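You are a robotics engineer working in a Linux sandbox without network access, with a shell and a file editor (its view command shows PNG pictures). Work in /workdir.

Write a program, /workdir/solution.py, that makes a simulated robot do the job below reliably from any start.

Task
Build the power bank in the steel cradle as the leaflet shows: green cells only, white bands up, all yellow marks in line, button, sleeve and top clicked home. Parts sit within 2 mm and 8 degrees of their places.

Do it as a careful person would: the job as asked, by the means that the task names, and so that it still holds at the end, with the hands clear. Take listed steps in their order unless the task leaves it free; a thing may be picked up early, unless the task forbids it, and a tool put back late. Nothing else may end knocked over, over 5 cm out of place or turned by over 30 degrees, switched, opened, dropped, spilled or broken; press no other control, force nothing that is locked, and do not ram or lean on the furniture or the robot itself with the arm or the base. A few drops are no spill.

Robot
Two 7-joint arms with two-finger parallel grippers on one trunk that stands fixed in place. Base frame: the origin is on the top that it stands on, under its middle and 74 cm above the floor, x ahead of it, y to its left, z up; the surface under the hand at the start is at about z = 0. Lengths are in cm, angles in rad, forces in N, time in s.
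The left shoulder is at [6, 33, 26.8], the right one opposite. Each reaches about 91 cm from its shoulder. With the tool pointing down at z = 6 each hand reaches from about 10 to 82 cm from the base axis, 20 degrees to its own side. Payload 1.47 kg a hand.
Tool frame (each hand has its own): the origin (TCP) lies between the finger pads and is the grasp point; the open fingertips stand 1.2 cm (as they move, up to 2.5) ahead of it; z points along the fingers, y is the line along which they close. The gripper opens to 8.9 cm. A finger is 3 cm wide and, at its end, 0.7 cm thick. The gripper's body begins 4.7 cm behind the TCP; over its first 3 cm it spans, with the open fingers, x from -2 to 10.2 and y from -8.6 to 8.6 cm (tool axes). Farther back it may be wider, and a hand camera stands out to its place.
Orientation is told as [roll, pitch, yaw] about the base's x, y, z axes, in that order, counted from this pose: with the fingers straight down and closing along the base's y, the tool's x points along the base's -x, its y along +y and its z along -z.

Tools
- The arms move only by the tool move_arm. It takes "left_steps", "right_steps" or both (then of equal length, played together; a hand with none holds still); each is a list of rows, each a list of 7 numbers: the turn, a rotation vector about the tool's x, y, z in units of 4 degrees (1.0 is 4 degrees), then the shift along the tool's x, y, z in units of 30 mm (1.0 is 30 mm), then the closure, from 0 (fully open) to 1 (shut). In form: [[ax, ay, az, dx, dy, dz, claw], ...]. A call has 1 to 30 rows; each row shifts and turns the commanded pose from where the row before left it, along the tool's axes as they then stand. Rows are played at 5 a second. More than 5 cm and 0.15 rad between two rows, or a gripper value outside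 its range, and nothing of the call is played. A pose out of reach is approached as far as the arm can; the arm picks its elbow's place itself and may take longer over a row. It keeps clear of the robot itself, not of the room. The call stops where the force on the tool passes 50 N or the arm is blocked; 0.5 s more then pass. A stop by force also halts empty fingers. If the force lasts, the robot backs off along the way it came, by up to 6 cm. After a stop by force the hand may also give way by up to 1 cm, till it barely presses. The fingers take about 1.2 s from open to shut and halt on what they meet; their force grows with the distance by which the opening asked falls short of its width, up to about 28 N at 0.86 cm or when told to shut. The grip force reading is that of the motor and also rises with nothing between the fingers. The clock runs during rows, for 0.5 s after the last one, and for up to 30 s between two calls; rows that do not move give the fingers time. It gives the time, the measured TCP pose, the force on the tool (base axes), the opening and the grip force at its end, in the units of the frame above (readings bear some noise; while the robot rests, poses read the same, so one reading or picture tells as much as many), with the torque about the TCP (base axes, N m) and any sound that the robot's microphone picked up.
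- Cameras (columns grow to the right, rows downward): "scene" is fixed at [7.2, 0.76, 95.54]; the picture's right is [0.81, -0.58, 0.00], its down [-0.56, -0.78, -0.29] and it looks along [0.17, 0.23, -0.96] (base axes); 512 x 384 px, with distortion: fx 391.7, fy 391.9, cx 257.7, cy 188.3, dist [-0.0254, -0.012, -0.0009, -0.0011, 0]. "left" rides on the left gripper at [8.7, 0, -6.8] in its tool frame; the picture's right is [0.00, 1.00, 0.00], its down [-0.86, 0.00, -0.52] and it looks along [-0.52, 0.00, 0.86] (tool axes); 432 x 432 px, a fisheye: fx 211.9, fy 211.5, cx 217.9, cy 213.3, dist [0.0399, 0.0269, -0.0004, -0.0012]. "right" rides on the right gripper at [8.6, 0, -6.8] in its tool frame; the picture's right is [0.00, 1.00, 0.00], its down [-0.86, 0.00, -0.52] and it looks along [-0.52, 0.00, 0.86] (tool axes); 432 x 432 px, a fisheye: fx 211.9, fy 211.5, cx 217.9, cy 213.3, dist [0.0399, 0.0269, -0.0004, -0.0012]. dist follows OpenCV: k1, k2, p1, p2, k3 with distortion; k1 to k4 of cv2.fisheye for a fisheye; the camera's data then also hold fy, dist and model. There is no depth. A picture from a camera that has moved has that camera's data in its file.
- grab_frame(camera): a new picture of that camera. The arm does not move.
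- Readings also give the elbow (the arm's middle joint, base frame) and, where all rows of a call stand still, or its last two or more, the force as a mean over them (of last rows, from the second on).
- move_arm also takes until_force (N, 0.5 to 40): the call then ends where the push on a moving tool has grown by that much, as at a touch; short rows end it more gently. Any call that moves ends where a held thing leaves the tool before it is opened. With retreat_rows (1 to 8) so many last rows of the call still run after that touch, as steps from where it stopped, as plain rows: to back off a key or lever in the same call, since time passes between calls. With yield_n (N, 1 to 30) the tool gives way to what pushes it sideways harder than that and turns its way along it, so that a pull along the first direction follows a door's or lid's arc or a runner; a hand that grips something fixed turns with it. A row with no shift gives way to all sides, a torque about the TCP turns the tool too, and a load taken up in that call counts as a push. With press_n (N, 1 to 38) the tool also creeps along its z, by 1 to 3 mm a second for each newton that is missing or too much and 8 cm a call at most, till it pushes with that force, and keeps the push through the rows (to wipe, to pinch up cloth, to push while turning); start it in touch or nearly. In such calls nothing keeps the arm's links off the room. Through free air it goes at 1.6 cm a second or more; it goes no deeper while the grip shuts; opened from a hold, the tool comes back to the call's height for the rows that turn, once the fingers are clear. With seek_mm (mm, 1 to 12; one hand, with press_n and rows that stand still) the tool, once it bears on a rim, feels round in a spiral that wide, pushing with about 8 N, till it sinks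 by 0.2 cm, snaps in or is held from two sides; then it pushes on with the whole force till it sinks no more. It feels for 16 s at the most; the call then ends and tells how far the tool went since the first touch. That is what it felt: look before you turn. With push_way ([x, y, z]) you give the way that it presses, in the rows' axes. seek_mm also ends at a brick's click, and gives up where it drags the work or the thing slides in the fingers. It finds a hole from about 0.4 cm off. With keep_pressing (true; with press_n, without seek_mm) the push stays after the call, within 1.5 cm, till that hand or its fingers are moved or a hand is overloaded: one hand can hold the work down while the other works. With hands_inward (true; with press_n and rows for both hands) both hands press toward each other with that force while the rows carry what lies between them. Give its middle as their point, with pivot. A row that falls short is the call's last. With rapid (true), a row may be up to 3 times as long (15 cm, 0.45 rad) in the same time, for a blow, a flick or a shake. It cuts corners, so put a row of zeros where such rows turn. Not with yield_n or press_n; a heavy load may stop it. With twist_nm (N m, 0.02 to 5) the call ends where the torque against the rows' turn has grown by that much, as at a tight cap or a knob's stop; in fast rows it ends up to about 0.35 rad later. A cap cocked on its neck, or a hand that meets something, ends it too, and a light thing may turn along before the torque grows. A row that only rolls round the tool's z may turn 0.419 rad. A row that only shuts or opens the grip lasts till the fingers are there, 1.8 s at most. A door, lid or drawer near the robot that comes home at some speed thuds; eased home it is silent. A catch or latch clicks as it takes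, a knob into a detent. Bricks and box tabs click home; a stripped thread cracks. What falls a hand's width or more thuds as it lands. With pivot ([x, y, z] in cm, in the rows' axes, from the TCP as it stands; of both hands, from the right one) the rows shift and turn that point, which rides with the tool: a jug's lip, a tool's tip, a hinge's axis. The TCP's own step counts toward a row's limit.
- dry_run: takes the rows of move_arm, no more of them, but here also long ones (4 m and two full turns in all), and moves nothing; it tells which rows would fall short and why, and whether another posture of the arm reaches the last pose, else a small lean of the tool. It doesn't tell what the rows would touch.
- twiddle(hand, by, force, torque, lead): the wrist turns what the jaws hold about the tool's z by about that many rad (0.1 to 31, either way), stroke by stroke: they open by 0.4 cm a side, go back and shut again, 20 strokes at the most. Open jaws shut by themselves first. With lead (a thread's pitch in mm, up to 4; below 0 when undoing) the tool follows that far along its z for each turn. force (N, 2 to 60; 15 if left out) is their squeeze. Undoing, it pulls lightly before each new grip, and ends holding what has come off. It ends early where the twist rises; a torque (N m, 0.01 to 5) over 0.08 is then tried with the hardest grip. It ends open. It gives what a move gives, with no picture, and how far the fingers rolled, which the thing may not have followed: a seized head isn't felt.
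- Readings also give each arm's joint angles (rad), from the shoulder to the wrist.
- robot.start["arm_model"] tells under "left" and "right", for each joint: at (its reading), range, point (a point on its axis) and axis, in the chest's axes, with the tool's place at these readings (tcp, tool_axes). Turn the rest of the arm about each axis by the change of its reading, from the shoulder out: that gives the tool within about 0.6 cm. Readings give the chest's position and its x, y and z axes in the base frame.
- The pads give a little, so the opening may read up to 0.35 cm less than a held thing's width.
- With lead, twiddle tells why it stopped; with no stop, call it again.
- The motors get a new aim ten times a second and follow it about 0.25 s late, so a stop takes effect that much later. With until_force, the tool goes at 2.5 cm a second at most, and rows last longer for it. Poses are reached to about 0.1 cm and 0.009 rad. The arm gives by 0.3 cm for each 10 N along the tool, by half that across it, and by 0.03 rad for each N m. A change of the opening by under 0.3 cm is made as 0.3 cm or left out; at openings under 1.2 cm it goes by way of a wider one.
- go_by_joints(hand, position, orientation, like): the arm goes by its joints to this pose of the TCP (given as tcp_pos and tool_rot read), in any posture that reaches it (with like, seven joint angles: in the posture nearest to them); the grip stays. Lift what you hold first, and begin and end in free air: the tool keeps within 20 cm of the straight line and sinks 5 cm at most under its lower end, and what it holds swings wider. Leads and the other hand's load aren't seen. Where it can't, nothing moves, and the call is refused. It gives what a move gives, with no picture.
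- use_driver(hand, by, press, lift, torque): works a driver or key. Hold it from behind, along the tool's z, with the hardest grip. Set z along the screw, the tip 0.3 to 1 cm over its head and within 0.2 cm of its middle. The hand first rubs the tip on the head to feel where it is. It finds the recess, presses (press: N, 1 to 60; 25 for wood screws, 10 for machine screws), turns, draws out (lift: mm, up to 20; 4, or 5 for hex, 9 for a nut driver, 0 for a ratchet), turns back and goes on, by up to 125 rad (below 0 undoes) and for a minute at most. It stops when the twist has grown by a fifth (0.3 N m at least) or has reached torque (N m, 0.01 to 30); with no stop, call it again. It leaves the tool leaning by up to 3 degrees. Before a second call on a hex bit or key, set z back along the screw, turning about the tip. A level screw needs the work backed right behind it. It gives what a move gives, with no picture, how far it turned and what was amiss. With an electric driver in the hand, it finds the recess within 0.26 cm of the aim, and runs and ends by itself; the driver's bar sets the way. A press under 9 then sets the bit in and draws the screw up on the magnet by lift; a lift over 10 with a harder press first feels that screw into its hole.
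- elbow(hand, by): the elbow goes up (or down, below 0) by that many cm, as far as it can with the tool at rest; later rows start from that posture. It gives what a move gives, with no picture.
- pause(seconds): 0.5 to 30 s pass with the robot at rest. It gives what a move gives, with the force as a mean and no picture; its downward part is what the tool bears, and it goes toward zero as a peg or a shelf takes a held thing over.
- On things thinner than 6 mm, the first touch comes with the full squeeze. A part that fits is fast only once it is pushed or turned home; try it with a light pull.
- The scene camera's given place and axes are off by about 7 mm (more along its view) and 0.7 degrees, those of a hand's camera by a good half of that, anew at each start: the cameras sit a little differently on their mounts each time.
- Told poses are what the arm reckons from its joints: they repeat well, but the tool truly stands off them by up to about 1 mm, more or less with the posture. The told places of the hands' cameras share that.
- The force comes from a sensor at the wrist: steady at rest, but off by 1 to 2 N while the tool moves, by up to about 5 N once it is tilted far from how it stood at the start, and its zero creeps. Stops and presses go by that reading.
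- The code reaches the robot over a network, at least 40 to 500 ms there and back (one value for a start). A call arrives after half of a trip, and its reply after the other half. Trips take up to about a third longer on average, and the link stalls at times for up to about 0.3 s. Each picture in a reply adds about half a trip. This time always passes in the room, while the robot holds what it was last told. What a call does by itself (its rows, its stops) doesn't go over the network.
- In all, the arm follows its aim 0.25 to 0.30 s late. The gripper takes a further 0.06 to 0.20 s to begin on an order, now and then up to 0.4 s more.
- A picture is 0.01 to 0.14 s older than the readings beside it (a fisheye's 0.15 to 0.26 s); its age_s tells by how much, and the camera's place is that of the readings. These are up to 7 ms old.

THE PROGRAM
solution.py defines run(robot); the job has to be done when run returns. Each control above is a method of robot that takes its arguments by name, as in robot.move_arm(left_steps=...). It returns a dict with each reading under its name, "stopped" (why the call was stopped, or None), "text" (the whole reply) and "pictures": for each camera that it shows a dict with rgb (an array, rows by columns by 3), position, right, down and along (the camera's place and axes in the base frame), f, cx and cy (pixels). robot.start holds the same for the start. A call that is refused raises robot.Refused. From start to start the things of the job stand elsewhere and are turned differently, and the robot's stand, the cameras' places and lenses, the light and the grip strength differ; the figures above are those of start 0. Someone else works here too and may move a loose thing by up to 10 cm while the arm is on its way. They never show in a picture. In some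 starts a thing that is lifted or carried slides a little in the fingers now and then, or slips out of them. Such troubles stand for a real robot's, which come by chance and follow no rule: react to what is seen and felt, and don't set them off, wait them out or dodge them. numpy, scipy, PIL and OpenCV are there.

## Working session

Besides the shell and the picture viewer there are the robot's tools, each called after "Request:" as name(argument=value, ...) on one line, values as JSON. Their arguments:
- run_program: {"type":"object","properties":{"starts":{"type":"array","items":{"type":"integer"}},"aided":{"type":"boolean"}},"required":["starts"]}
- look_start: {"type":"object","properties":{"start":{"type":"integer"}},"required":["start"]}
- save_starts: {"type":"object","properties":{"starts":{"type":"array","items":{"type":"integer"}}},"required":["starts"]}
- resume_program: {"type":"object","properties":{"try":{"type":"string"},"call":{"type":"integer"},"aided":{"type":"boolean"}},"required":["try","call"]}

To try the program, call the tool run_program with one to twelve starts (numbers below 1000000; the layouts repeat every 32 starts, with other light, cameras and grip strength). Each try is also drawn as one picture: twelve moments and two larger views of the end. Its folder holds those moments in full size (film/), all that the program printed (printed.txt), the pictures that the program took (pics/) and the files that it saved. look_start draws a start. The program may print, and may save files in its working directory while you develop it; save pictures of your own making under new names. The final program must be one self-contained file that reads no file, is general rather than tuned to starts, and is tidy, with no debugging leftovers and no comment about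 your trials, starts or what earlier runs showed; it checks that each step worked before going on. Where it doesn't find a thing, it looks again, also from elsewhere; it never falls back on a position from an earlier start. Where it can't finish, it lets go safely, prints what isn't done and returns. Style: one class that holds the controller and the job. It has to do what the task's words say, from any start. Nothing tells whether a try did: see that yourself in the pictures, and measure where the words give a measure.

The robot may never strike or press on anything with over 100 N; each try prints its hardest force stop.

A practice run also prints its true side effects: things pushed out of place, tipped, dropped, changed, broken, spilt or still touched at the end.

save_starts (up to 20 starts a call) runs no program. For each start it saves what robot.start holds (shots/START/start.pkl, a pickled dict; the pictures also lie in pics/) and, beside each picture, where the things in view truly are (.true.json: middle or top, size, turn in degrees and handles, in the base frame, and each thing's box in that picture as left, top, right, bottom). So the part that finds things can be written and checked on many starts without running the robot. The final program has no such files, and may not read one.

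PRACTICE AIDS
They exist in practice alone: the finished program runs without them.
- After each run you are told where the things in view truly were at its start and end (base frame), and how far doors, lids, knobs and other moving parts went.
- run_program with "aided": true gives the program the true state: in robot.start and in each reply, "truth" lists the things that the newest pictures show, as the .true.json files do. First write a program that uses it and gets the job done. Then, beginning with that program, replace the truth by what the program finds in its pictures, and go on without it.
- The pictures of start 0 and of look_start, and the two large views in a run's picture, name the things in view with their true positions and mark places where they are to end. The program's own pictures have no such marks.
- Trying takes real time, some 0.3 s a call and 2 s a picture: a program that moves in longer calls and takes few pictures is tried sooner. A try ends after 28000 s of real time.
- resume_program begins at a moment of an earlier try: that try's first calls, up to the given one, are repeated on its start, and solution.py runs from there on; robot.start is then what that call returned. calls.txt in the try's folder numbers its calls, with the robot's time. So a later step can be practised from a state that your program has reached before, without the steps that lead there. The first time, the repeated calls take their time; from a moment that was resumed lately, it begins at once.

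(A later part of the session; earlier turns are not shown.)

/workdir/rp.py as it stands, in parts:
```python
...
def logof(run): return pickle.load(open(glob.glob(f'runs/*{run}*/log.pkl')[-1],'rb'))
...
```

```bash
cd /workdir; cat src/m2.py
```

```text
    # ------------------------------------------------------------------ pictures

    def view_of(self, picture, hand):
        """A hand camera's picture, with what the fits need to know of it."""
        axes = np.transpose([picture["right"], picture["down"], picture["along"]])
        rgb = cv2.GaussianBlur(picture["rgb"].astype(np.float32), (0, 0), 0.7)
        robot = np.vstack([self.body_spheres("left"), self.body_spheres("right"),
                           *(beads(*capsule) for capsule in MAST_CAPSULES)])
        robot = robot[np.linalg.norm(robot[:, :3] - picture["position"], axis=1) > robot[:, 3] + 2]
        view = Record(hand=hand, rgb=rgb, robot=robot, lens=picture["dist"],
                      told=pose(picture["position"], Rotation.from_matrix(axes).as_matrix()),
                      focal=np.array([picture["f"], picture["fy"]]),
                      middle=np.array([picture["cx"], picture["cy"]]))
        gx, gy = cv2.Sobel(rgb, -1, 1, 0) / 8, cv2.Sobel(rgb, -1, 0, 1) / 8
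        slopes = np.array([np.linalg.norm(gx * np.cos(a) + gy * np.sin(a), axis=2)
                           for a in np.arange(8, dtype=np.float32) * np.float32(np.pi / 8)])
        usual = cv2.GaussianBlur(slopes.max(0), (0, 0), 2.5) + 2 * np.median(slopes.max(0))
        view.edges = np.clip((slopes - np.roll(slopes, 4, 0)) / usual, 0, 1).astype(np.float16)
        return view

    def camera(self, view):
        return view.told @ self.mounts[view.hand]

    def project(self, view, points):
        """Pixels of points given in the base frame."""
        local = apply(inverse(self.camera(view)), points)
        radius = np.linalg.norm(local[..., :2], axis=-1) + 1e-9
        angle = np.arctan2(radius, local[..., 2])
        bent = angle * np.polyval([*view.lens[::-1], 1], angle ** 2)
        return view.middle + view.focal * local[..., :2] * (bent / radius)[..., None]

    def rays(self, view, pixels):
        """Directions, in the base frame, in which pixels look."""
        plane = (pixels - view.middle) / view.focal
        angle = bent = np.linalg.norm(plane, axis=-1, keepdims=True) + 1e-9
        for _ in range(6):
            angle = bent / np.polyval([*view.lens[::-1], 1], angle ** 2)
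        local = np.concatenate([plane / bent * np.sin(angle), np.cos(angle)], -1)
        return local @ self.camera(view)[:3, :3].T

    @staticmethod
    def sample(image, pixels):
        """An image's values between its pixels."""
        pixels = np.clip(pixels, 0, np.array(image.shape[1::-1]) - 1.001)
        x, y = np.moveaxis(pixels.astype(int), -1, 0)
        u, v = np.moveaxis(pixels % 1, -1, 0).reshape(2, *x.shape, *[1] * (image.ndim - 2))
        return ((1 - v) * ((1 - u) * image[y, x] + u * image[y, x + 1])
                + v * ((1 - u) * image[y + 1, x] + u * image[y + 1, x + 1]))

    def in_sight(self, view, points, things, margin=-0.04):
        """Which points lie in the picture, hidden neither by the robot nor by those things."""
        eye, pixels = self.camera(view)[:3, 3], self.project(view, points)
        size = np.array(view.rgb.shape[1::-1])
        seen = ((pixels > 4) & (pixels < size - 5)).all(1)
        angles = (pixels - view.middle) / view.focal
        seen &= (np.linalg.norm(angles, axis=1) < 1.12) & (angles[:, 1] < 0.62)  # lens rim, palm
        ways, centres = points[seen] - eye, view.robot[:, :3] - eye
        dots, squares = ways @ centres.T, (ways ** 2).sum(1, keepdims=True)
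        share = np.clip(dots / squares, 0, 1)
        gaps = (centres ** 2).sum(1) - 2 * share * dots + share ** 2 * squares
        clear = (gaps > (1.12 * view.robot[:, 3] + 0.06) ** 2).all(1)
        for thing in things:
            into = inverse(thing.pose)
            for solid in thing.kind.solids:
                outside = solid.normals @ apply(into, eye) - solid.limits - margin
                rates = ways @ (solid.normals @ into[:3, :3]).T + 1e-12
                enter = np.where(rates < 0, -outside / rates, 0).max(1)
                clear &= enter > np.where(rates > 0, -outside / rates, 1).min(1)
        seen[seen] = clear
        return seen

    def edges_of(self, view, thing):
        """Points on a thing's edges as this view has them, and the way each edge runs."""
        eye, kind = apply(inverse(thing.pose), self.camera(view)[:3, 3]), thing.kind
        points, ways = [], []
        for shape in kind.solids + kind.lines + kind.marks:
            for z in {shape.high, shape.low if shape.half[2] > 0.1 else shape.high}:
                points.append(np.insert(shape.outline, 2, z, axis=1))
                ways.append(np.insert(shape.along, 2, 0, axis=1))
            heights = np.arange(shape.low + 0.15, shape.high - 0.1, 0.25)
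            bearing = np.angle((shape.ring - eye[:2]) @ [1, 1j] / ((shape.middle - eye) @ [1, 1j, 0]))
            if np.ptp(bearing) < 2.5:
                for side in shape.ring[[bearing.argmin(), bearing.argmax()]]:
                    points.append(np.c_[np.tile(side, (len(heights), 1)), heights])
                    ways.append(np.tile(UP, (len(heights), 1)))
        return apply(thing.pose, np.vstack(points)), np.vstack(ways) @ thing.pose[:3, :3].T

    def shown_edges(self, view, things, others):
        """The visible edge points of things, and the direction across each edge in the picture."""
        points, ways = (np.vstack(x) for x in zip(*(self.edges_of(view, t) for t in things)))
        seen = self.in_sight(view, points, [*things, *others])
        points, ways = points[seen], ways[seen]
        across = (self.project(view, points + 0.01 * ways) - self.project(view, points))[:, ::-1]
        return points, across * [1, -1] / (np.linalg.norm(across, axis=1, keepdims=True) + 1e-12)

    def pixel_rates(self, view, points, frame):
        """How the pixels of points change as the points shift along and turn about a frame."""
        pixels, axes = self.project(view, points), frame[:3, :3].T
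        moves = [*axes, *(np.cross(axis, points - frame[:3, 3]) for axis in axes)]
        return np.stack([self.project(view, points + 1e-4 * m) - pixels for m in moves], -1) / 1e-4

    def find_edges(self, view, pixels, across, reach):
        """How far across from each pixel the picture has an edge, and how clear that is (0..1)."""
        steps = np.arange(-4, 4.1, 0.5)
        spots = pixels[:, None] + steps[:, None] * across[:, None]
        along = across[:, None, ::-1] * [1, -1]
        profile = sum(self.sample(view.rgb, spots + k * along) for k in (-1.2, 0, 1.2)) / 3
        slope = np.linalg.norm(profile[:, 2:] - profile[:, :-2], axis=2)
        before, at, after = slope[:, :-2], slope[:, 1:-1], slope[:, 2:]
        peaks = (at > before) & (at >= after) & (at > 0.3 * slope.max(1, keepdims=True))
        offsets = steps[2:-2] + 0.25 * (after - before) / np.maximum(2 * at - before - after, 1e-6)
        best = (peaks * at * np.exp(-0.5 * (offsets / reach) ** 2)).argmax(1)
        chosen = np.arange(len(pixels)), best
        found = peaks[chosen]
        return np.where(found, offsets[chosen], 0), found * np.clip(at[chosen] / 8 - 0.4, 0, 1)

    def fit(self, view, things, frame, spread, others=()):
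        """Moves things as one, about a frame and within a spread, till their edges fit the view.

        Returns the move, the share of edge points that the picture bears out, and those points.
        """
        total, prior = np.zeros(6), np.diag(1 / np.square(spread))
        for reach in (2.0, 1.5, 1.0, 1.0, 0.8):
            move = frame @ pose(total[:3], total[3:]) @ inverse(frame)
            moved = [Record(kind=t.kind, pose=move @ t.pose) for t in things]
            points, across = self.shown_edges(view, moved, others)
            if len(points) < 10:
                return None
            pixels = self.project(view, points)
            offsets, clear = self.find_edges(view, pixels, across, reach)
            rates = np.einsum("ni,nij->nj", across, self.pixel_rates(view, points, move @ frame))
            step, left = np.zeros(6), offsets
            for _ in range(3):
                weights = clear / (1 + (1.5 * left / reach) ** 2) ** 2
                normal = rates.T * weights @ rates
                step = np.linalg.solve(normal + prior, rates.T * weights @ offsets - prior @ total)
                left = offsets - rates @ step
            total += step
        move = frame @ pose(total[:3], total[3:]) @ inverse(frame)
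        return Record(view=view, move=move, change=total, across=across, weights=weights,
                      pixels=pixels + offsets[:, None] * across, count=len(points),
                      points=apply(inverse(moved[0].pose), points),
                      support=np.mean(np.minimum(2 * clear, 1) * (np.abs(left) < 0.8)))

    def adjust(self, things):
        """Corrects the cameras' mounts and the things' places so that all sightings agree."""
        hands = list(self.mounts)
        size = 6 * len(hands) + 3 * len(things)
        for scale in (3.0, 1.5, 0.8, 0.6):
            normal, pull = 1e-3 * np.eye(size), np.zeros(size)
            for i, mount in enumerate(self.mounts.values()):
                own = np.arange(6 * i, 6 * i + 6)
                normal[own, own] = 1 / MOUNT_SPREAD ** 2
                pull[own] = -np.r_[mount[:3, 3], turn_between(np.eye(4), mount)] / MOUNT_SPREAD ** 2
            for i, thing in enumerate(things):
                for seen in thing.sightings:
                    view, points = seen.view, apply(thing.pose, seen.points)
                    offsets = ((seen.pixels - self.project(view, points)) * seen.across).sum(1)
                    rates = np.concatenate([
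                        -self.pixel_rates(view, points, self.camera(view)),
                        self.pixel_rates(view, points, pose(thing.pose[:3, 3]))[..., [0, 1, 5]]], 2)
                    rates = np.einsum("ni,nij->nj", seen.across, rates)
                    weights = seen.weights / (1 + (offsets / scale) ** 2) * min(1, 60 / seen.count)
                    own = np.r_[6 * hands.index(view.hand) + np.arange(6),
                                6 * len(hands) + 3 * i + np.arange(3)]
                    normal[np.ix_(own, own)] += rates.T * weights @ rates
                    pull[own] += rates.T * weights @ offsets
            step = np.linalg.solve(normal, pull)
            for hand, change in zip(hands, step[:6 * len(hands)].reshape(-1, 6)):
                self.mounts[hand] = self.mounts[hand] @ pose(change[:3], change[3:])
            for thing, (x, y, yaw) in zip(things, step[6 * len(hands):].reshape(-1, 3)):
                turned = flat_pose(0, 0, yaw * (not thing.kind.round or thing.pose[2, 2] ** 2 < 0.5))
                thing.pose = pose(thing.pose[:3, 3] + (x, y, 0), (turned @ thing.pose)[:3, :3])
```

```bash
cd /workdir; cat src/m3.py; cat rp.py dg.py ed.py mk.py
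```

```text
    # ------------------------------------------------------------------ finding things

    def others(self, *apart):
        """All that stands on the bench or is in the hand, apart from these things."""
        things = [*self.fixtures, *self.stack, *self.loose]
        if self.held:
            self.held.pose = self.tool() @ self.held.in_hand
            things.append(self.held)
        return [thing for thing in things if all(thing is not t for t in apart)]

    def ground(self, spacing):
        """A grid over the part of the table where things may lie."""
        frame, spans = np.eye(4), ((8, 80), (-65, 65))
        if self.stack:
            frame, spans = self.stack[0].pose, ((-27.5, 32), (-38, 26))
        xs, ys = np.meshgrid(*(np.arange(*span, spacing) for span in spans))
        return apply(frame, np.stack([xs, ys, 0 * xs], -1))

    def read_colours(self, view):
        """Gives a view each pixel's brightness, redness and blueness relative to the table."""
        logs = np.log(view.rgb + 8)
        shades = np.stack([logs.mean(2), logs[..., 0] - logs[..., 1], logs[..., 2] - logs[..., 1]], 2)
        spots = self.ground(1.5).reshape(-1, 3)
        spots = spots[np.linalg.norm(spots - view.told[:3, 3], axis=1) < 1.8 * view.told[2, 3] + 8]
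        spots = spots[self.in_sight(view, spots, self.others())]
        if len(spots) > 40:
            seen = self.sample(shades, self.project(view, spots))
            low, high = np.percentile(seen[:, 2], (5, 25))
            table = np.median(seen[(seen[:, 2] >= low) & (seen[:, 2] <= high)], axis=0)
            alike = (np.abs(seen - table) < (0.6, 0.05, 0.05)).all(1)
            self.table_colour[view.hand] = np.median(seen[alike], axis=0) if alike.any() else table
        view.shades = shades - self.table_colour.get(view.hand, np.median(shades, (0, 1)))

    @staticmethod
    def coloured(view, kind):
        return cv2.inRange(view.shades, *map(tuple, kind.colour.T.tolist())).astype(np.float32) / 255

    @staticmethod
    def resting(kind, turn, spot):
        """The pose, so turned, with the thing's middle over a spot and its foot at its level."""
        lowest = (kind.hull @ turn[:3, :3].T)[:, 2].min()
        return pose(np.subtract(spot, [*(turn[:3, :3] @ kind.middle)[:2], lowest]), turn[:3, :3])

    @staticmethod
    def middle(thing):
        return apply(thing.pose, thing.kind.middle)

    def distance(self, view, thing):
        return np.linalg.norm(self.middle(thing) - self.camera(view)[:3, 3])

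    def filled(self, view, thing, others):
        """How much of a thing's inside is in sight, and how much of that has its colour."""
        inner = apply(thing.pose, thing.kind.inner)
        seen = self.in_sight(view, inner, others)
        bare = seen & self.in_sight(view, inner, [Record(kind=thing.kind.cover, pose=thing.pose)])
        share = self.sample(self.coloured(view, thing.kind), self.project(view, inner[bare]))
        return seen.mean(), min(1.0, share.mean() / thing.kind.fill) if len(share) > 4 else 0.5

    def spills(self, view, thing):
        """How much of a rim just outside a thing's outline still has the thing's colour."""
        outline = self.project(view, apply(thing.pose, thing.kind.hull)).astype(np.float32)
        inside = np.zeros(view.rgb.shape[:2], np.uint8)
        cv2.fillConvexPoly(inside, np.rint(cv2.convexHull(outline)).astype(np.int32), 1)
        near, far = (cv2.dilate(inside, np.ones((k, k), np.uint8)) for k in (7, 13))
        return self.coloured(view, thing.kind)[far > near].mean() if inside.any() else 1.0

    def match(self, view, kind, poses, reach, others):
        """The thing that fits the view best, each pose being shifted over the table within reach."""
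        colour, last = self.coloured(view, kind), np.array(view.rgb.shape[1::-1]) - 1
        distance = np.linalg.norm(poses[0][:3, 3] - self.camera(view)[:3, 3])
        steps = np.arange(0, reach, max(distance / 190, reach / (14 if len(poses) > 1 else 28)))
        shifts = np.array(list(itertools.product(np.r_[-steps[:0:-1], steps], repeat=2)))
        found = []
        for guess in poses:
            edge, across = self.shown_edges(view, [Record(kind=kind, pose=guess)], others)
            inner = apply(guess, kind.inner[::3])
            inner = inner[self.in_sight(view, inner, others)]
            if len(edge) < 12 or len(inner) < 4:
                continue
            edge, across = edge[::1 + len(edge) // 110], across[::1 + len(edge) // 110]
            points = np.vstack([edge, inner])
            rates = self.pixel_rates(view, points, np.eye(4))[..., :2]
            pixels = self.project(view, points) + (rates @ shifts.T).transpose(2, 0, 1)
            x, y = np.clip(np.rint(pixels), 0, last).astype(int).transpose(2, 0, 1)
            way = np.rint(np.arctan2(across[:, 1], across[:, 0]) * 8 / np.pi).astype(int) % 8
            score = view.edges[way, y[:, :len(edge)], x[:, :len(edge)]].mean(1, dtype=np.float32)
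            score += 0.5 * np.minimum(colour[y[:, len(edge):], x[:, len(edge):]].mean(1) / kind.fill, 1)
            found.append((score.max(), flat_pose(*shifts[score.argmax()]) @ guess))
        best = None
        for _, guess in sorted(found, key=lambda entry: -entry[0])[:2]:
            thing = Record(kind=kind, pose=guess, sightings=[], misses=0)
            frame = pose(self.middle(thing))
            upright = kind.round and abs(guess[2, 2]) > 0.7
            seen = self.fit(view, [thing], frame, [0.3, 0.3, 0.02, 0.003, 0.003, 1e-4 if upright else 0.08], others)
            if seen:
                x, y, *_, yaw = seen.change
                thing.pose = frame @ flat_pose(x, y, yaw) @ inverse(frame) @ guess
                thing.sightings, thing.fill = [seen], self.filled(view, thing, others)[1]
                thing.quality = seen.quality = seen.support / kind.clear * min(1.0, thing.fill / 0.8)
                best = thing if best is None or thing.quality > best.quality else best
        return best

    def track(self, view, thing):
        """Adds a sighting of a known thing, or notes that it has been moved or is gone."""
        others, distance = self.others(thing), self.distance(view, thing)
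        shown, fill = self.filled(view, thing, others)
        if shown < 0.3 or distance > 55:
            return
        settled = self.views_taken[view.hand] > 3 and len(thing.sightings) > 1
        plain = shown > 0.7 and distance < 35 and thing.kind is not CRADLE
        for reach in (0.25, 1.0) if settled else (2.0,):
            found = self.match(view, thing.kind, [thing.pose], reach, others)
            if found and found.sightings[0].support * min(1, 0.45 + found.fill) > 0.65 * thing.kind.clear:
                break
        else:
            thing.misses += plain * (1 if fill > 0.4 else 3)
            if thing.misses >= min(3, 1 + len(thing.sightings)):
                self.lose(thing)
            return
        if settled and np.linalg.norm(self.middle(found) - self.middle(thing)) > 0.25 + 0.015 * distance:
            if not plain:
                return
            self.landmarks.append(Record(**vars(thing)))
            thing.sightings, thing.pose = [], found.pose
        thing.sightings, thing.misses = thing.sightings[-7:] + found.sightings, 0

    def lose(self, thing, radius=9.0):
        """Forgets where a thing is, and marks the table round its last place as worth a look."""
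        self.loose = [t for t in self.loose if t is not thing]
        if len(thing.sightings) > 1:
            self.landmarks.append(thing)
            self.tumbled.add(thing.kind.name)
        gaps = np.linalg.norm(self.patches[:, :2] - self.middle(thing)[:2], axis=1)
        self.unseen = np.maximum(self.unseen, 0.03 + np.exp(-0.5 * (gaps / radius) ** 2))

    def likely_spots(self, view, kind, turn):
        """Places where the view has the colour of a thing so turned, and no known thing is."""
        extent = np.ptp(kind.hull @ turn[:3, :3].T, axis=0)
        ground, eye = self.ground(0.4), self.camera(view)[:3, 3]
        near = np.linalg.norm(ground - eye, axis=2) < (70 if kind is CRADLE else 30 + 3 * extent.max())
        colour, votes = self.coloured(view, kind), np.zeros(near.shape, np.float32)
        heights = extent[2] * np.array([0.2, 0.5, 0.8] if extent[2] > 3 else [0.5])
        for height in heights:
            points = ground[near] + height * UP
            vote = self.sample(colour, self.project(view, points))
            behind = eye + (points[vote > 0] - eye) * eye[2] / (eye[2] - height)
            vote[vote > 0] *= (self.in_sight(view, points[vote > 0], self.fixtures[1:])
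                               & self.in_sight(view, behind, self.others(*self.fixtures[1:]), 0.35))
            votes[near] += vote / len(heights)
        size = np.sqrt(extent[0] * extent[1]) / 0.4
        inside, around = (cv2.GaussianBlur(votes, (0, 0), k * size) for k in (0.3, 0.9))
        blobs = (inside - around) / kind.fill
        window = np.ones((2 * int(size / 2) + 3,) * 2, np.uint8)
        peaks = (blobs > 0.16) & (blobs == cv2.dilate(blobs, window))
        return ground[peaks][np.argsort(-blobs[peaks])][:kind.count + 2]

    def discover(self, view, kind):
        """New things of a kind that the view shows."""
        found = []
        for turn, span in kind.rests[:None if kind.name in self.tumbled else 1]:
            yaws = np.arange(0, span, np.pi / 24) if span else [0.0]
            for spot in self.likely_spots(view, kind, turn):
                poses = [self.resting(kind, flat_pose(0, 0, yaw) @ turn, spot) for yaw in yaws]
                thing = self.match(view, kind, poses, 0.8 + 0.35 * np.ptp(kind.hull, axis=0).max(), self.others())
                if thing and self.filled(view, thing, self.others())[0] > 0.5:
                    thing.spill = self.spills(view, thing)
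                    thing.quality -= max(0.0, thing.spill - 0.2) + 0.05 * (turn[2, 2] < 0.5)
                    found.append(thing)
        return found

    def overlap(self, a, b):
        """Whether either thing's middle part lies in the other."""
        def within(thing, other):
            points = apply(inverse(other.pose) @ thing.pose, thing.kind.inner)
            return any((points @ s.normals.T < s.limits + 0.1).all(1).any() for s in other.kind.solids)
        return within(a, b) or within(b, a)

    def evidence(self, view, thing, others):
        """How well a view bears out the signs of a thing in that pose; below 0 it belies them."""
        total = 0.0
        for mark in thing.kind.signs:
            spots, beside = apply(thing.pose, mark.spots), apply(thing.pose, mark.beside)
            towards = self.camera(view)[:3, 3] - spots
            facing = (towards * (mark.normals @ thing.pose[:3, :3].T)).sum(1)
            width = mark.size * view.focal[0] * facing / (towards ** 2).sum(1)
            shown = self.in_sight(view, np.vstack([spots, beside]), [thing, *others])
            shown = shown.reshape(2, -1).all(0) & (width > 1.2) & (facing > 0.2 * np.linalg.norm(towards, axis=1))
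            if shown.any():
                shades = [self.sample(view.shades, self.project(view, p[shown])) for p in (spots, beside)]
                contrast = np.median((shades[0] - shades[1]) @ mark.mix)
                total += np.clip(contrast - 1, -1, 1) * min(1.0, (width[shown].max() - 1.2) / 2)
        return total

    def orient(self, thing):
        """Picks, among the poses with the same outline, the one that the signs bear out."""
        twins, others = thing.kind.twins, self.others(thing)
        poses = [thing.pose @ twin for twin in twins]
        scores = np.array([sum(self.evidence(seen.view, Record(kind=thing.kind, pose=T), others)
                               for seen in thing.sightings) for T in poses])
        scores += [0.6 * T[2, 2] * (abs(T[2, 2]) > 0.5) for T in poses]
        best = int(np.argmax(scores - 1e-3 * np.arange(len(twins))))
        thing.pose = poses[best]
        for seen in thing.sightings:
            seen.points = apply(inverse(twins[best]), seen.points)
        rivals = [i for i, T in enumerate(poses) if i != best
                  and (thing.pose[2, 2] > 0.9 or T[:3, 2] @ thing.pose[:3, 2] < 0)]
        thing.margin = scores[best] - max(scores[rivals], default=-9)
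        thing.rivals = [poses[i] for i in rivals if scores[best] - scores[i] < 0.9]

    def place_leaflet(self, view):
        """Scores the leaflet's possible places by where the view shows paper and where table."""
        cradle = self.stack[0].pose
        spots = np.array(list(itertools.product(np.arange(-27, 30, 0.7), np.arange(12, 20, 0.4), [0])))
        seen = apply(cradle, spots)
        near = np.linalg.norm(seen - self.camera(view)[:3, 3], axis=1) < 45
        near &= self.in_sight(view, seen, self.others(*self.fixtures[1:]), 0.3)
        if near.any():
            shades = self.sample(view.shades, self.project(view, seen[near]))
            paper = np.clip((shades[:, 2] - 0.06) / 0.04, -1, 1)
            eye = apply(inverse(cradle), self.camera(view)[:3, 3])
            for i, (y, yaw) in enumerate(self.leaflet_lines):
                into = inverse(flat_pose(0, y, yaw) @ pose(turn=(-LEAFLET_LEAN, 0, 0)))
                start, ends = apply(into, eye), apply(into, spots[near])
                behind = ends[:, 1] * start[1] < 0
                crossing = start[0] + (ends[behind, 0] - start[0]) * start[1] / (start[1] - ends[behind, 1])
                self.leaflet_scores[i] += (np.abs(crossing - self.leaflet_shifts[:, None]) < 21) @ paper[behind]
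        line, shift = np.nonzero(self.leaflet_scores >= self.leaflet_scores.max() - 8)
        y, yaw = min(self.leaflet_lines[line].tolist())
        places = [flat_pose(0, y, yaw) @ flat_pose(x, 0) for x in {self.leaflet_shifts[shift.min()], self.leaflet_shifts[shift.max()]}]
        self.fixtures = [Record(kind=BENCH, pose=cradle)] + [
            Record(kind=LEAFLET, pose=cradle @ T @ pose(turn=(-LEAFLET_LEAN, 0, 0))) for T in places]

    def clearness(self, view, points, others):
        """How surely a view would show a small thing at each of these points (0..1)."""
        gaps = np.linalg.norm(points - self.camera(view)[:3, 3], axis=1)
        return self.in_sight(view, points, others) * np.clip((40 - gaps) / 14, 0, 0.85)

    def study(self, view):
        """Brings all that is known of the bench up to date with a new view."""
        self.views_taken[view.hand] += 1
        self.read_colours(view)
        if self.stack:
            self.track(view, self.stack[0])
        else:
            found = [thing for thing in self.discover(view, CRADLE) if thing.quality > 0.7]
            for thing in found:
                self.orient(thing)
            found = [thing for thing in found if thing.margin > 0.5]
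            if not found:
                return
            self.stack = [max(found, key=lambda thing: thing.quality)]
            self.stack[0].seat = np.eye(4)
            patches = self.ground(3.0).reshape(-1, 3)
            x, y, _ = apply(inverse(self.stack[0].pose), patches).T
            self.patches = patches[((y < 15) | (x > 22)) & (np.maximum(abs(x), abs(y)) > 5) & ((abs(x - 18) > 2.5) | (abs(y + 3.5) > 11))]
            self.unseen = np.exp(-0.5 * (np.linalg.norm(self.patches - self.stack[0].pose[:3, 3], axis=1) / 20) ** 2)
        self.place_leaflet(view)
        for thing in list(self.loose):
            self.track(view, thing)
        wanted = [k for k in PARTS if sum(t.kind is k for t in self.others(*self.loose)) < k.count]
        found = [thing for thing in self.loose if len(thing.sightings) < 2 and thing.sightings[-1].view is not view]
        self.loose = [thing for thing in self.loose if all(thing is not t for t in found)]
        found += [thing for k in wanted for thing in self.discover(view, k)]
        for thing in sorted(found, key=lambda thing: -thing.quality):
            if thing.quality > 0.7 and not any(self.overlap(thing, t) for t in self.others()):
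                self.loose.append(thing)
        self.adjust([self.stack[0], *self.loose, *self.landmarks])
        for thing in [self.stack[0], *self.loose]:
            if thing.sightings[-1].view is view and (thing.kind is not CRADLE):
                self.orient(thing)
        self.unseen *= 1 - self.clearness(view, self.patches, self.others())
import os; os.environ['OMP_NUM_THREADS']='1'; os.environ['OPENBLAS_NUM_THREADS']='1'
import pickle,time,sys,glob,importlib.util
import numpy as np,cv2
cv2.setNumThreads(1); np.set_printoptions(precision=2,suppress=True,linewidth=200)
def module(path='solution.py'):
    spec=importlib.util.spec_from_file_location('sol',path); m=importlib.util.module_from_spec(spec); sys.modules['sol']=m; spec.loader.exec_module(m); m.time=time; return m
class Stop(Exception): pass
class Fake:
    class Refused(Exception): pass
    def __init__(s,start,log,upto): s.start=start; s.log=log; s.i=0; s.upto=upto
    def __getattr__(s,name):
        def f(**a):
            if s.i>=min(s.upto,len(s.log)): raise Stop('end')
            c,b,r=s.log[s.i]
            if c!=name: raise Stop(f'diverged at {s.i}: {name} vs {c}')
            s.i+=1
            if r is None: raise s.Refused("refused")
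            return r
        return f
def logof(run): return pickle.load(open(glob.glob(f'runs/*{run}*/log.pkl')[-1],'rb'))
def replay(run,upto=9999,path='solution.py',quiet=True,hook=None):
    m=module(path); start,log=logof(run); j=m.Dev(Fake(start,log,upto))
    if quiet: j.say=lambda *a:None
    if hook: hook(m,j)
    try: j.build()
    except Stop as e: print('stop:',e)
    return m,j
def crop(rgb,uv,half=None,size=300,gamma=.7,dots=True):
    c=((uv.max(0)+uv.min(0))/2); h=half or np.ptp(uv,axis=0).max()/2+14; z=size/(2*h)
    M=np.array([[z,0,size/2-z*c[0]],[0,z,size/2-z*c[1]]],float)
    im=cv2.warpAffine((255*(np.clip(rgb,0,255)/255.)**gamma).astype(np.uint8),M,(size,size),flags=cv2.INTER_CUBIC)
    if dots:
        for p in uv@M[:,:2].T+M[:,2]: cv2.circle(im,(int(p[0]*8),int(p[1]*8)),8,(255,0,0),-1,shift=3)
    return im
def overlay(j,v,things,others=(),**k):
    P,a=j.shown_edges(v,things,others)
    if not len(P): P=np.array([j.middle(things[0])])
    return crop(v.rgb,j.project(v,P),**k)
def sheet(ims,n,name='v/a.png'):
    ims=ims+[ims[0]*0]*(-len(ims)%n); cv2.imwrite(name,np.vstack([np.hstack(ims[i:i+n]) for i in range(0,len(ims),n)])[...,::-1])
def label(im,s): cv2.putText(im,s,(3,14),0,.45,(255,255,0),1); return im
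import sys,glob,re
for d in sorted(sum((glob.glob(f'runs/{a}*') for a in sys.argv[1:]),[])):
    try: L=open(d+'/dev.txt').read().split('\n')
    except OSError: print(d,'no log'); continue
    print('###',d[5:]); last=None; n=0
    for l in L:
        keep=any(k in l for k in ('Setback','LOSE','turning','put down','END','Error','not seen','proud','seek','File "','REFUSED','leant','HAND','DONE False')) or ('stopped' in l and 'touch' not in l and 'left the tool' not in l)
        m=re.search(r'(held|stack|DONE|take).* err \[([^\]]*)\] (\S+) tilt (\d+)/(\d+)',l)
        if m:
            e=[abs(float(x)) for x in m[2].split()]; keep|=max(e)>0.22 or abs(float(m[3]))>3 or abs(int(m[4])-int(m[5]))>3
        m=re.search(r'held s(\S+) \[([^\]]*)\]',l)
        if m: keep|=max(abs(float(x)) for x in m[2].split())>0.25
        if keep:
            if l==last: n+=1; continue
            if n: print('   x',n); n=0
            print(l[:175]); last=l
def sub(f,*pairs):
    f='/workdir/'+(f if '.' in f else f'src/{f}.py'); s=open(f).read()
    for a,b in zip(pairs[::2],pairs[1::2]):
        assert s.count(a)==1,(f,s.count(a),a)
        s=s.replace(a,b)
    open(f,'w').write(s)
def between(f,a,b,new):
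    f='/workdir/'+(f if '.' in f else f'src/{f}.py'); s=open(f).read(); i=s.index(a); k=s.index(b,i+1) if b else len(s)
    open(f,'w').write(s[:i]+new+s[k:])
import sys
s=''.join(open(f'src/{n}.py').read() for n in ('m0','m0b','m0c','init','m1','m2','m3','m4','m5'))
open('solution.py','w').write(s+open(sys.argv[1] if len(sys.argv)>1 else 'dev.py').read())
```

```bash
cd /workdir; for s in 107 232 242; do echo "## $s"; ls -la runs/019_start$s | head -20; tail -5 runs/019_start$s/dev.txt | cut -c1-250; tail -3 runs/019_start$s/calls.txt | cut -c1-200; cat runs/019_start$s/printed.txt | tail -5; done; ls -la --time-style=full-iso runs/019*/dev.txt
```

```text
## 107
total 1404
drwxr-xr-x  4 agent agent    4096 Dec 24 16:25 .
drwxr-xr-x 42 agent agent    4096 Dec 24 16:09 ..
-rw-r--r--  1 agent agent    7016 Jan  1  1970 calls.txt
-rw-r--r--  1 agent agent    9810 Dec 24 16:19 dev.txt
drwxr-xr-x  2 agent agent    4096 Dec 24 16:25 film
-rw-r--r--  1 agent agent 1300621 Jan  1  1970 film.png
drwxr-xr-x  2 agent agent    4096 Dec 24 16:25 pics
-rw-r--r--  1 agent agent       0 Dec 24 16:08 printed.txt
-rw-r--r--  1 agent agent   96289 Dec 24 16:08 solution.py
[320 t620 p70] look_for 143 True [-0.65 -7.6  14.98] lack ['button'] n 3 cpu 2.3
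[323 t627 p71] look_for 64 True [-0.63 -7.57 14.98] lack [] n 3 cpu 3.5
[326 t634 p72] look_for 4 True [  2.85 -19.83  15.  ] lack [] n 3 cpu 1.8
[329 t639 p73] look_for 4 True [  7.52 -13.78  15.04] lack [] n 3 cpu 1.9
[333 t647 p74] look_for 4 True [-15.06 -13.83  15.  ] lack [] n 3 cpu 1.6
334 651.6 s go_by_joints
335 653.0 s pause
336 653.5 s grab_frame
## 232
total 176
drwxr-xr-x  4 agent agent  4096 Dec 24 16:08 .
drwxr-xr-x 42 agent agent  4096 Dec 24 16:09 ..
drwxr-xr-x  2 agent agent 28672 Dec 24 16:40 .link
-rw-r--r--  1 agent agent 20998 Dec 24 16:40 dev.txt
drwxr-xr-x  2 agent agent 12288 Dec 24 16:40 pics
-rw-r--r--  1 agent agent     0 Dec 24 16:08 printed.txt
-rw-r--r--  1 agent agent 96289 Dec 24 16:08 solution.py
[454 t1172 p89] == take right board err [-0.26  0.1  -0.05] -0.9 tilt 0/0 [ 15.84 -25.14   0.75] cost 3.2 room 0.7 tries 0
[462 t1199 p91]     move_arm  tcp [ 15.46 -25.97   3.44]  F [-0.5 -0.1  1.2] op 2.97 ["right joints allow a turn about the tool's z of: [2.793, -4.014]", 'stopped in row 9 (right hand): touch']
[463 t1200 p91]     move_arm  tcp [ 15.52 -25.95   3.44]  F [-0.5 -0.5  2.2] op 2.97 ["right joints allow a turn about the tool's z of: [2.793, -4.014]", 'stopped in row 2 (right hand): touch']
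Setback: the fingers met something beside the board.
[464 t1202 p91]   turning right board err [-0.27  0.12 -0.05] -0.9 tilt 0/0 lean -10 -> -10 w 1.5 worth -1.1 room 0.7 q5 -0.7 cpu 4.4
## 242
total 144
drwxr-xr-x  4 agent agent  4096 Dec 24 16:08 .
drwxr-xr-x 42 agent agent  4096 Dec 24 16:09 ..
drwxr-xr-x  2 agent agent 20480 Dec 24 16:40 .link
-rw-r--r--  1 agent agent  9773 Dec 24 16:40 dev.txt
drwxr-xr-x  2 agent agent  4096 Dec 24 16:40 pics
-rw-r--r--  1 agent agent     0 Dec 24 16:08 printed.txt
-rw-r--r--  1 agent agent 96289 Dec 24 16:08 solution.py
[366 t1039 p76]   route 3 zmax 21 lean 6 cpu 0.2
[371 t1062 p77] look_for 11 True [13.02 18.61 20.98] lack [] n 7 cpu 5.7
[371 t1062 p77]   route 3 zmax 21 lean 5 cpu 0.2
[376 t1078 p78] look_for 11 True [13.02 18.67 14.98] lack [] n 7 cpu 5.1
[376 t1078 p78] == take right cell err [ 0.01  0.03 -0.05] 0.0 tilt 0/0 [ 18.32 -27.76   3.24] cost 4.4 room 1.2 tries 0
-rw-r--r-- 1 agent agent  9810 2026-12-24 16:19:09.693184015 +0000 runs/019_start107/dev.txt
-rw-r--r-- 1 agent agent 20998 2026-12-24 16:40:42.169125971 +0000 runs/019_start232/dev.txt
-rw-r--r-- 1 agent agent  9773 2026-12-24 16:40:31.285126460 +0000 runs/019_start242/dev.txt
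-rw-r--r-- 1 agent agent 21037 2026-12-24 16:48:53.805103892 +0000 runs/019_start244/dev.txt
-rw-r--r-- 1 agent agent 38924 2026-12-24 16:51:07.509097888 +0000 runs/019_start248/dev.txt
-rw-r--r-- 1 agent agent 22467 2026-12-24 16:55:12.457086887 +0000 runs/019_start254/dev.txttail: cannot open 'runs/019_start232/calls.txt' for reading: No such file or directory
tail: cannot open 'runs/019_start242/calls.txt' for reading: No such file or directory
```

```bash
cd /workdir; python3 dg.py 019_start254 | cut -c1-200; grep -n "" runs/019_start232/dev.txt | sed -n '/\[286/,/\[310/p' | cut -c1-220 | head -40
```

```text
### 019_start254
[2 t10 p0] HAND left
[51 t113 p9] REFUSED go_by_joints it found no way there; nothing moved [ 1.36 -0.18 -0.78  2.71 -0.92  0.03  1.68] [ 1.98  0.03 -1.46  2.6  -1.63 -0.37  2.34]
[83 t171 p12] HAND right
[164 t315 p29] HAND left
[218 t410 p40] REFUSED go_by_joints it found no way there; nothing moved [ 1.81 -0.05 -0.77  2.35 -0.26  0.31  0.55] [ 1.71  0.18 -0.66  2.39 -1.1  -0.22  1.17]
[253 t485 p44]   turning left cap err [-0.02  0.04  0.  ] 0.3 tilt 0/0 lean -30 -> -30 w 4.45 worth -0.8 room 1.1 q5 -0.3 cpu 2.8
Setback: the hand fell short of the cap.
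[265 t512 p47]   turning left cap err [-0.   0.1 -0. ] 0.3 tilt 0/0 lean -30 -> -30 w 4.45 worth -0.8 room 1.0 q5 -0.1 cpu 3.2
Setback: the hand fell short of the cap.
[277 t536 p50]   turning left cap err [-0.01  0.05 -0.  ] 0.3 tilt 0/0 lean -30 -> -30 w 4.45 worth -0.9 room 1.1 q5 -0.4 cpu 3.7
Setback: the hand fell short of the cap.
[291 t568 p53]   turning left cap err [ 0.01  0.09 -0.  ] 0.2 tilt 0/0 lean -30 -> -30 w 4.45 worth -1.1 room 1.1 q5 -0.5 cpu 3.9
Setback: the hand fell short of the cap.
[303 t614 p56]   turning left cap err [-0.02  0.09 -0.  ] 0.2 tilt 0/0 lean 50 -> 50 w 4.45 worth -1.4 room 0.9 q5 0.2 cpu 3.9
Setback: there is no free route for the arm.
[304 t624 p56]   turning left cap err [-0.02  0.09 -0.  ] 0.2 tilt 0/0 lean 60 -> 60 w 4.45 worth -1.2 room 1.3 q5 -0.1 cpu 4.4
Setback: there is no free route for the arm.
[305 t655 p56]   turning left cap err [-0.02  0.09 -0.  ] 0.2 tilt 0/0 lean 50 -> 50 w 4.45 worth -1.7 room 0.9 q5 0.3 cpu 4.2
Setback: there is no free route for the arm.
[306 t686 p56]   turning left cap err [-0.02  0.09 -0.  ] 0.2 tilt 0/0 lean -30 -> -30 w 4.45 worth -1.4 room 0.7 q5 -0.5 cpu 4.2
[306 t686 p56]   turning right cap err [-0.02  0.09 -0.  ] 0.2 tilt 0/0 lean -40 -> -40 w 4.45 worth -3.5 room 0.5 q5 -2.0 cpu 4.7
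Setback: the hand fell short of the cap.
[318 t753 p59]   turning left cap err [-0.01  0.08 -0.  ] 0.1 tilt 0/0 lean 60 -> 60 w 4.45 worth -1.2 room 1.4 q5 0.1 cpu 4.1
Setback: there is no free route for the arm.
[319 t767 p59]   turning left cap err [-0.01  0.08 -0.  ] 0.1 tilt 0/0 lean 60 -> 60 w 4.45 worth -1.3 room 1.4 q5 0.2 cpu 3.9
Setback: there is no free route for the arm.
[320 t798 p59]   turning left cap err [-0.01  0.08 -0.  ] 0.1 tilt 0/0 lean 60 -> 60 w 4.45 worth -1.9 room 1.4 q5 0.4 cpu 4.4
Setback: there is no free route for the arm.
[321 t829 p59]   turning left cap err [-0.01  0.08 -0.  ] 0.1 tilt 0/0 lean -40 -> -40 w 4.45 worth -2.1 room 1.7 q5 0.0 cpu 4.0
Setback: the hand fell short of the cap.
[335 t898 p62]   turning left cap err [-0.05  0.12  0.  ] 0.3 tilt 0/0 lean 60 -> 60 w 4.45 worth -2.5 room 0.7 q5 -0.3 cpu 4.6
[335 t898 p62]   turning right cap err [-0.05  0.12  0.  ] 0.3 tilt 0/0 lean -40 -> -40 w 4.45 worth -3.1 room 0.6 q5 -1.9 cpu 5.0
[359 t978 p66]     go_by_joints  tcp [  7.97 -26.34  12.93] foot 10.07 F [ 0.9 -0.8 -1.1] op 4.45 ['the left forearm leant on something, up to 27 N', 'stops so far: 1', 'stopp
[371 t1006 p66] LOSE cap [11.64 10.29  0.49] 0 cap err [ 7.27 30.87  0.04] 150.3 tilt 0/0
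[373 t1008 p67]   put down [10.35 10.11 11.09] [(array([11.62, 10.25,  0.8 ]), 0)]
[416 t1104 p75]   turning left board err [ 0.11  0.07 -0.05] -0.5 tilt 0/0 lean -10 -> -10 w 2.6 worth 0.6 room 2.4 q5 0.4 cpu 28.5
[447 t1202 p79] LOSE board [ 8.77 10.21  0.75] 0 board err [30.05  6.43 -0.05] -29.3 tilt 0/0
[449 t1204 p80]   put down [ 8.23  9.74 11.44] [(array([ 8.62, 10.22,  0.8 ]), 0)]
[455 t1219 p81] HAND right
[528 t1352 p95] HAND left
[577 t1443 p102]   turning left top err [ 0.04  0.01 -0.05] 0.1 tilt 0/0 lean 0 -> 0 w 5.0 worth 1.1 room 3.0 q5 -0.3 cpu 2.8
[608 t1525 p106] LOSE top [ 8.82 10.26  0.54] 0 top err [21.95  0.99 -0.06] 0.3 tilt 0/0
[610 t1526 p107]   put down [ 8.79 10.16 10.9 ] [(array([ 8.75, 10.34,  0.6 ]), 0)]
[615 t1541 p108] HAND right
[660 t1618 p115] HAND left
[660 t1618 p115] END 11 cpu 644 mount [ 0.12 -0.38  0.1 ]
84:[286 t528 p61]   stack [0.05 0.02] moved [0.11 0.04] shell err [-0.03  0.07 -0.01] -0.8 tilt 0/0
85:[286 t528 p61]   DONE True cap err [-0.01  0.    0.  ] -0.0 tilt 0/0 sup 0.79 [ 0.    0.01  0.03 -0.01 -0.01  0.  ] fill 0.36 1.00
86:[286 t528 p61]   turning right board err [-0.23  0.2  -0.05] 0.7 tilt 0/0 lean -10 -> -10 w 1.5 worth -1.0 room 0.2 q5 -0.7 cpu 45.7
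87:[286 t528 p61]   turning left board err [-0.23  0.2  -0.05] 0.7 tilt 0/0 lean -10 -> -10 w 1.5 worth -0.7 room 0.7 q5 -2.3 cpu 4.1
88:[286 t528 p61] == take right board err [-0.23  0.2  -0.05] 0.7 tilt 0/0 [ 15.87 -27.43   0.74] cost 4.5 room 0.2 tries 0
89:[287 t530 p61]   route 3 zmax 22 lean 10 cpu 0.7
90:[296 t553 p63]     move_arm  tcp [ 15.6  -28.36   3.48]  F [-0.5  0.   1.6] op 2.97 ["right joints allow a turn about the tool's z of: [2.618, -4.189]", 'stopped in row 9 (right hand): touch']
91:[297 t554 p63]     move_arm  tcp [ 15.59 -28.33   3.47]  F [-0.5  0.5  0.9] op 2.97 ["right joints allow a turn about the tool's z of: [2.618, -4.189]", 'stopped in row 2 (right hand): touch']
92:Setback: the fingers met something beside the board.
93:[298 t556 p63]   turning right board err [-0.27  0.1  -0.05] -0.3 tilt 0/0 lean -10 -> -10 w 1.5 worth -0.9 room 0.2 q5 -0.8 cpu 4.4
94:[298 t556 p63]   turning left board err [-0.27  0.1  -0.05] -0.3 tilt 0/0 lean -10 -> -10 w 1.5 worth -0.7 room 0.7 q5 -2.3 cpu 4.0
95:[298 t556 p63] == take right board err [-0.27  0.1  -0.05] -0.3 tilt 0/0 [ 15.85 -27.52   0.74] cost 4.0 room 0.2 tries 0
96:[306 t590 p65]     move_arm  tcp [ 15.56 -28.33   3.45]  F [0.  0.1 1.8] op 2.97 ["right joints allow a turn about the tool's z of: [2.618, -4.189]", 'stopped in row 10 (right hand): touch']
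97:[307 t591 p65]     move_arm  tcp [ 15.59 -28.36   3.46]  F [-0.4  0.2  1.3] op 2.97 ["right joints allow a turn about the tool's z of: [2.618, -4.189]", 'stopped in row 2 (right hand): touch']
98:Setback: the fingers met something beside the board.
99:[308 t593 p65]   turning right board err [-0.16  0.13 -0.05] -0.4 tilt 0/0 lean -10 -> -10 w 1.5 worth -1.0 room 0.2 q5 -0.7 cpu 4.4
100:[308 t593 p65]   turning left board err [-0.16  0.13 -0.05] -0.4 tilt 0/0 lean -10 -> -10 w 1.5 worth -1.0 room 0.6 q5 -2.3 cpu 3.9
101:[308 t593 p65] == take right board err [-0.16  0.13 -0.05] -0.4 tilt 0/0 [ 15.86 -27.5    0.74] cost 4.3 room 0.2 tries 0
102:[316 t627 p67]     move_arm  tcp [ 15.51 -28.41   3.48]  F [-0.5  0.2  0.4] op 2.97 ["right joints allow a turn about the tool's z of: [2.618, -4.189]", 'stopped in row 10 (right hand): touch']
103:[317 t629 p67]     move_arm  tcp [ 15.49 -28.4    3.48]  F [-0.2 -0.1  0.9] op 2.97 ["right joints allow a turn about the tool's z of: [2.618, -4.189]", 'stopped in row 2 (right hand): touch']
104:Setback: the fingers met something beside the board.
105:[318 t631 p67]   turning right board err [-0.19  0.08 -0.05] -0.6 tilt 0/0 lean -10 -> -10 w 1.5 worth -1.0 room 0.1 q5 -0.8 cpu 4.8
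106:[318 t631 p67]   turning left board err [-0.19  0.08 -0.05] -0.6 tilt 0/0 lean -10 -> -10 w 1.5 worth -0.8 room 0.7 q5 -2.3 cpu 3.8
107:[318 t631 p67] == take right board err [-0.19  0.08 -0.05] -0.6 tilt 0/0 [ 15.82 -27.55   0.74] cost 4.2 room 0.1 tries 0
108:[326 t670 p69]     move_arm  tcp [ 15.47 -28.31   3.42]  F [-0.5  0.2  0.7] op 2.97 ["right joints allow a turn about the tool's z of: [2.618, -4.189]", 'stopped in row 10 (right hand): touch']
109:[327 t672 p69]     move_arm  tcp [ 15.47 -28.35   3.43]  F [-0.3 -0.4  1.5] op 2.97 ["right joints allow a turn about the tool's z of: [2.618, -4.189]", 'stopped in row 2 (right hand): touch']
110:Setback: the fingers met something beside the board.
111:[328 t674 p69]   turning right board err [-0.22  0.08 -0.05] -0.8 tilt 0/0 lean -10 -> -10 w 1.5 worth -1.3 room 0.1 q5 -0.9 cpu 5.0
112:[328 t674 p69]   turning left board err [-0.22  0.08 -0.05] -0.8 tilt 0/0 lean -10 -> -10 w 1.5 worth -0.9 room 0.7 q5 -2.3 cpu 4.6
113:[328 t674 p69]   route 3 zmax 48 lean 23 cpu 0.2
114:[332 t714 p69] HAND left
115:[332 t714 p69] == take left board err [-0.22  0.08 -0.05] -0.8 tilt 0/0 [ 15.79 -27.56   0.74] cost 7.2 room 0.7 tries 0
116:[333 t716 p69]   route None  cpu 26.3
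117:Setback: there is no free route for the arm.
118:[333 t716 p69]   turning left board err [-0.22  0.08 -0.05] -0.8 tilt 0/0 lean -0 -> -0 w 1.5 worth -2.6 room -0.2 q5 -0.6 cpu 5.6
119:[333 t716 p69]   turning right board err [-0.22  0.08 -0.05] -0.8 tilt 0/0 lean -10 -> -10 w 1.5 worth -1.6 room 0.1 q5 -0.8 cpu 5.4
120:[334 t747 p69] HAND right
121:[334 t747 p69] == take right board err [-0.22  0.08 -0.05] -0.8 tilt 0/0 [ 15.79 -27.56   0.74] cost 6.4 room 0.1 tries 0
122:[335 t748 p69]   route 3 zmax 48 lean 23 cpu 0.2
123:[345 t773 p71]     move_arm  tcp [ 15.41 -28.39   3.45]  F [-0.2  0.2  0.7] op 2.97 ["right joints allow a turn about the tool's z of: [2.443, -4.189]", 'stopped in row 9 (right hand): touch']
```

```bash
cd /workdir; sed -n '/^\[335 /,/^\[373 /p' runs/019_start254/dev.txt | cut -c1-420; cat > tmp_c.py <<'E'
from rp import *
start,log=logof('019_start254')
n=0
for c,a,r in log:
    if r is None: continue
    n+=1
    if 258<=n<=265 or 355<=n<=361:
        print(n,c,r['left_tcp_pos'],r['left_tool_rot'],r['left_joint angles'],r['right_joint angles'] if n>300 else '',r['stopped'], [l[:300] for l in r['text'].split('\n') if not l.startswith(('left_','right_','t:','chest','left joints','right joints','truth','picture'))])
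E
python3 tmp_c.py
```

```text
[335 t898 p62]   turning left cap err [-0.05  0.12  0.  ] 0.3 tilt 0/0 lean 60 -> 60 w 4.45 worth -2.5 room 0.7 q5 -0.3 cpu 4.6
[335 t898 p62]   turning right cap err [-0.05  0.12  0.  ] 0.3 tilt 0/0 lean -40 -> -40 w 4.45 worth -3.1 room 0.6 q5 -1.9 cpu 5.0
[335 t898 p62] == take left cap err [-0.05  0.12  0.  ] 0.3 tilt 0/0 [  4.23 -20.44   0.45] cost 5.1 room 0.7 tries 0
[336 t919 p62]   route 6 zmax 27 lean 66 cpu 3.3
[355 t965 p66]   held s0.90 [ 0.02 -0.02  0.01] [-0.01  0.1   0.11] cap err [-0.01 -0.03  0.02] 0.6 tilt 0/0
[356 t970 p66]   route 5 zmax 14 lean 68 cpu 0.5
[359 t978 p66]     go_by_joints  tcp [  7.97 -26.34  12.93] foot 10.07 F [ 0.9 -0.8 -1.1] op 4.45 ['the left forearm leant on something, up to 27 N', 'stops so far: 1', 'stopped (left hand): the arm was blocked']
[360 t980 p66]   route 4 zmax 13 lean 60 cpu 1.4
[367 t999 p66]     move_arm  tcp [10.39 10.13  2.8 ] foot 0.03 F [ 0.4 -1.1 -0.5] op 4.45 ['stops so far: 1', 'stopped in row 10 (left hand): touch']
[368 t1001 p66]     move_arm  tcp [10.34 10.07  2.81] foot 0.04 F [ 0.4 -1.3 -0.2] op 4.45 ['stops so far: 1', 'stopped in row 2 (left hand): touch']
[371 t1006 p66] LOSE cap [11.64 10.29  0.49] 0 cap err [ 7.27 30.87  0.04] 150.3 tilt 0/0
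[373 t1008 p67]   put down [10.35 10.11 11.09] [(array([11.62, 10.25,  0.8 ]), 0)]
258 move_arm [2.06, 22.7, 10.82] [0.005, -0.525, 0.665] [2.442, -0.719, -0.262, 2.983, -0.264, 1.398, -0.07]  None ["left hand out of reach, approached as far as the arm can: row 2 (row 2: the arm would meet the robot's body; short by 0.6 cm and 0.0 rad)"]
259 pause [2.05, 22.69, 10.82] [0.005, -0.525, 0.665] [2.442, -0.721, -0.262, 2.983, -0.264, 1.398, -0.07]  None []Traceback (most recent call last):
  File "/workdir/tmp_c.py", line 8, in <module>
    print(n,c,r['left_tcp_pos'],r['left_tool_rot'],r['left_joint angles'],r['right_joint angles'] if n>300 else '',r['stopped'], [l[:300] for l in r['text'].split('\n') if not l.startswith(('left_','right_','t:','chest','left joints','right joints','truth','picture'))])
              ~^^^^^^^^^^^^^^^^
KeyError: 'left_tcp_pos'
```

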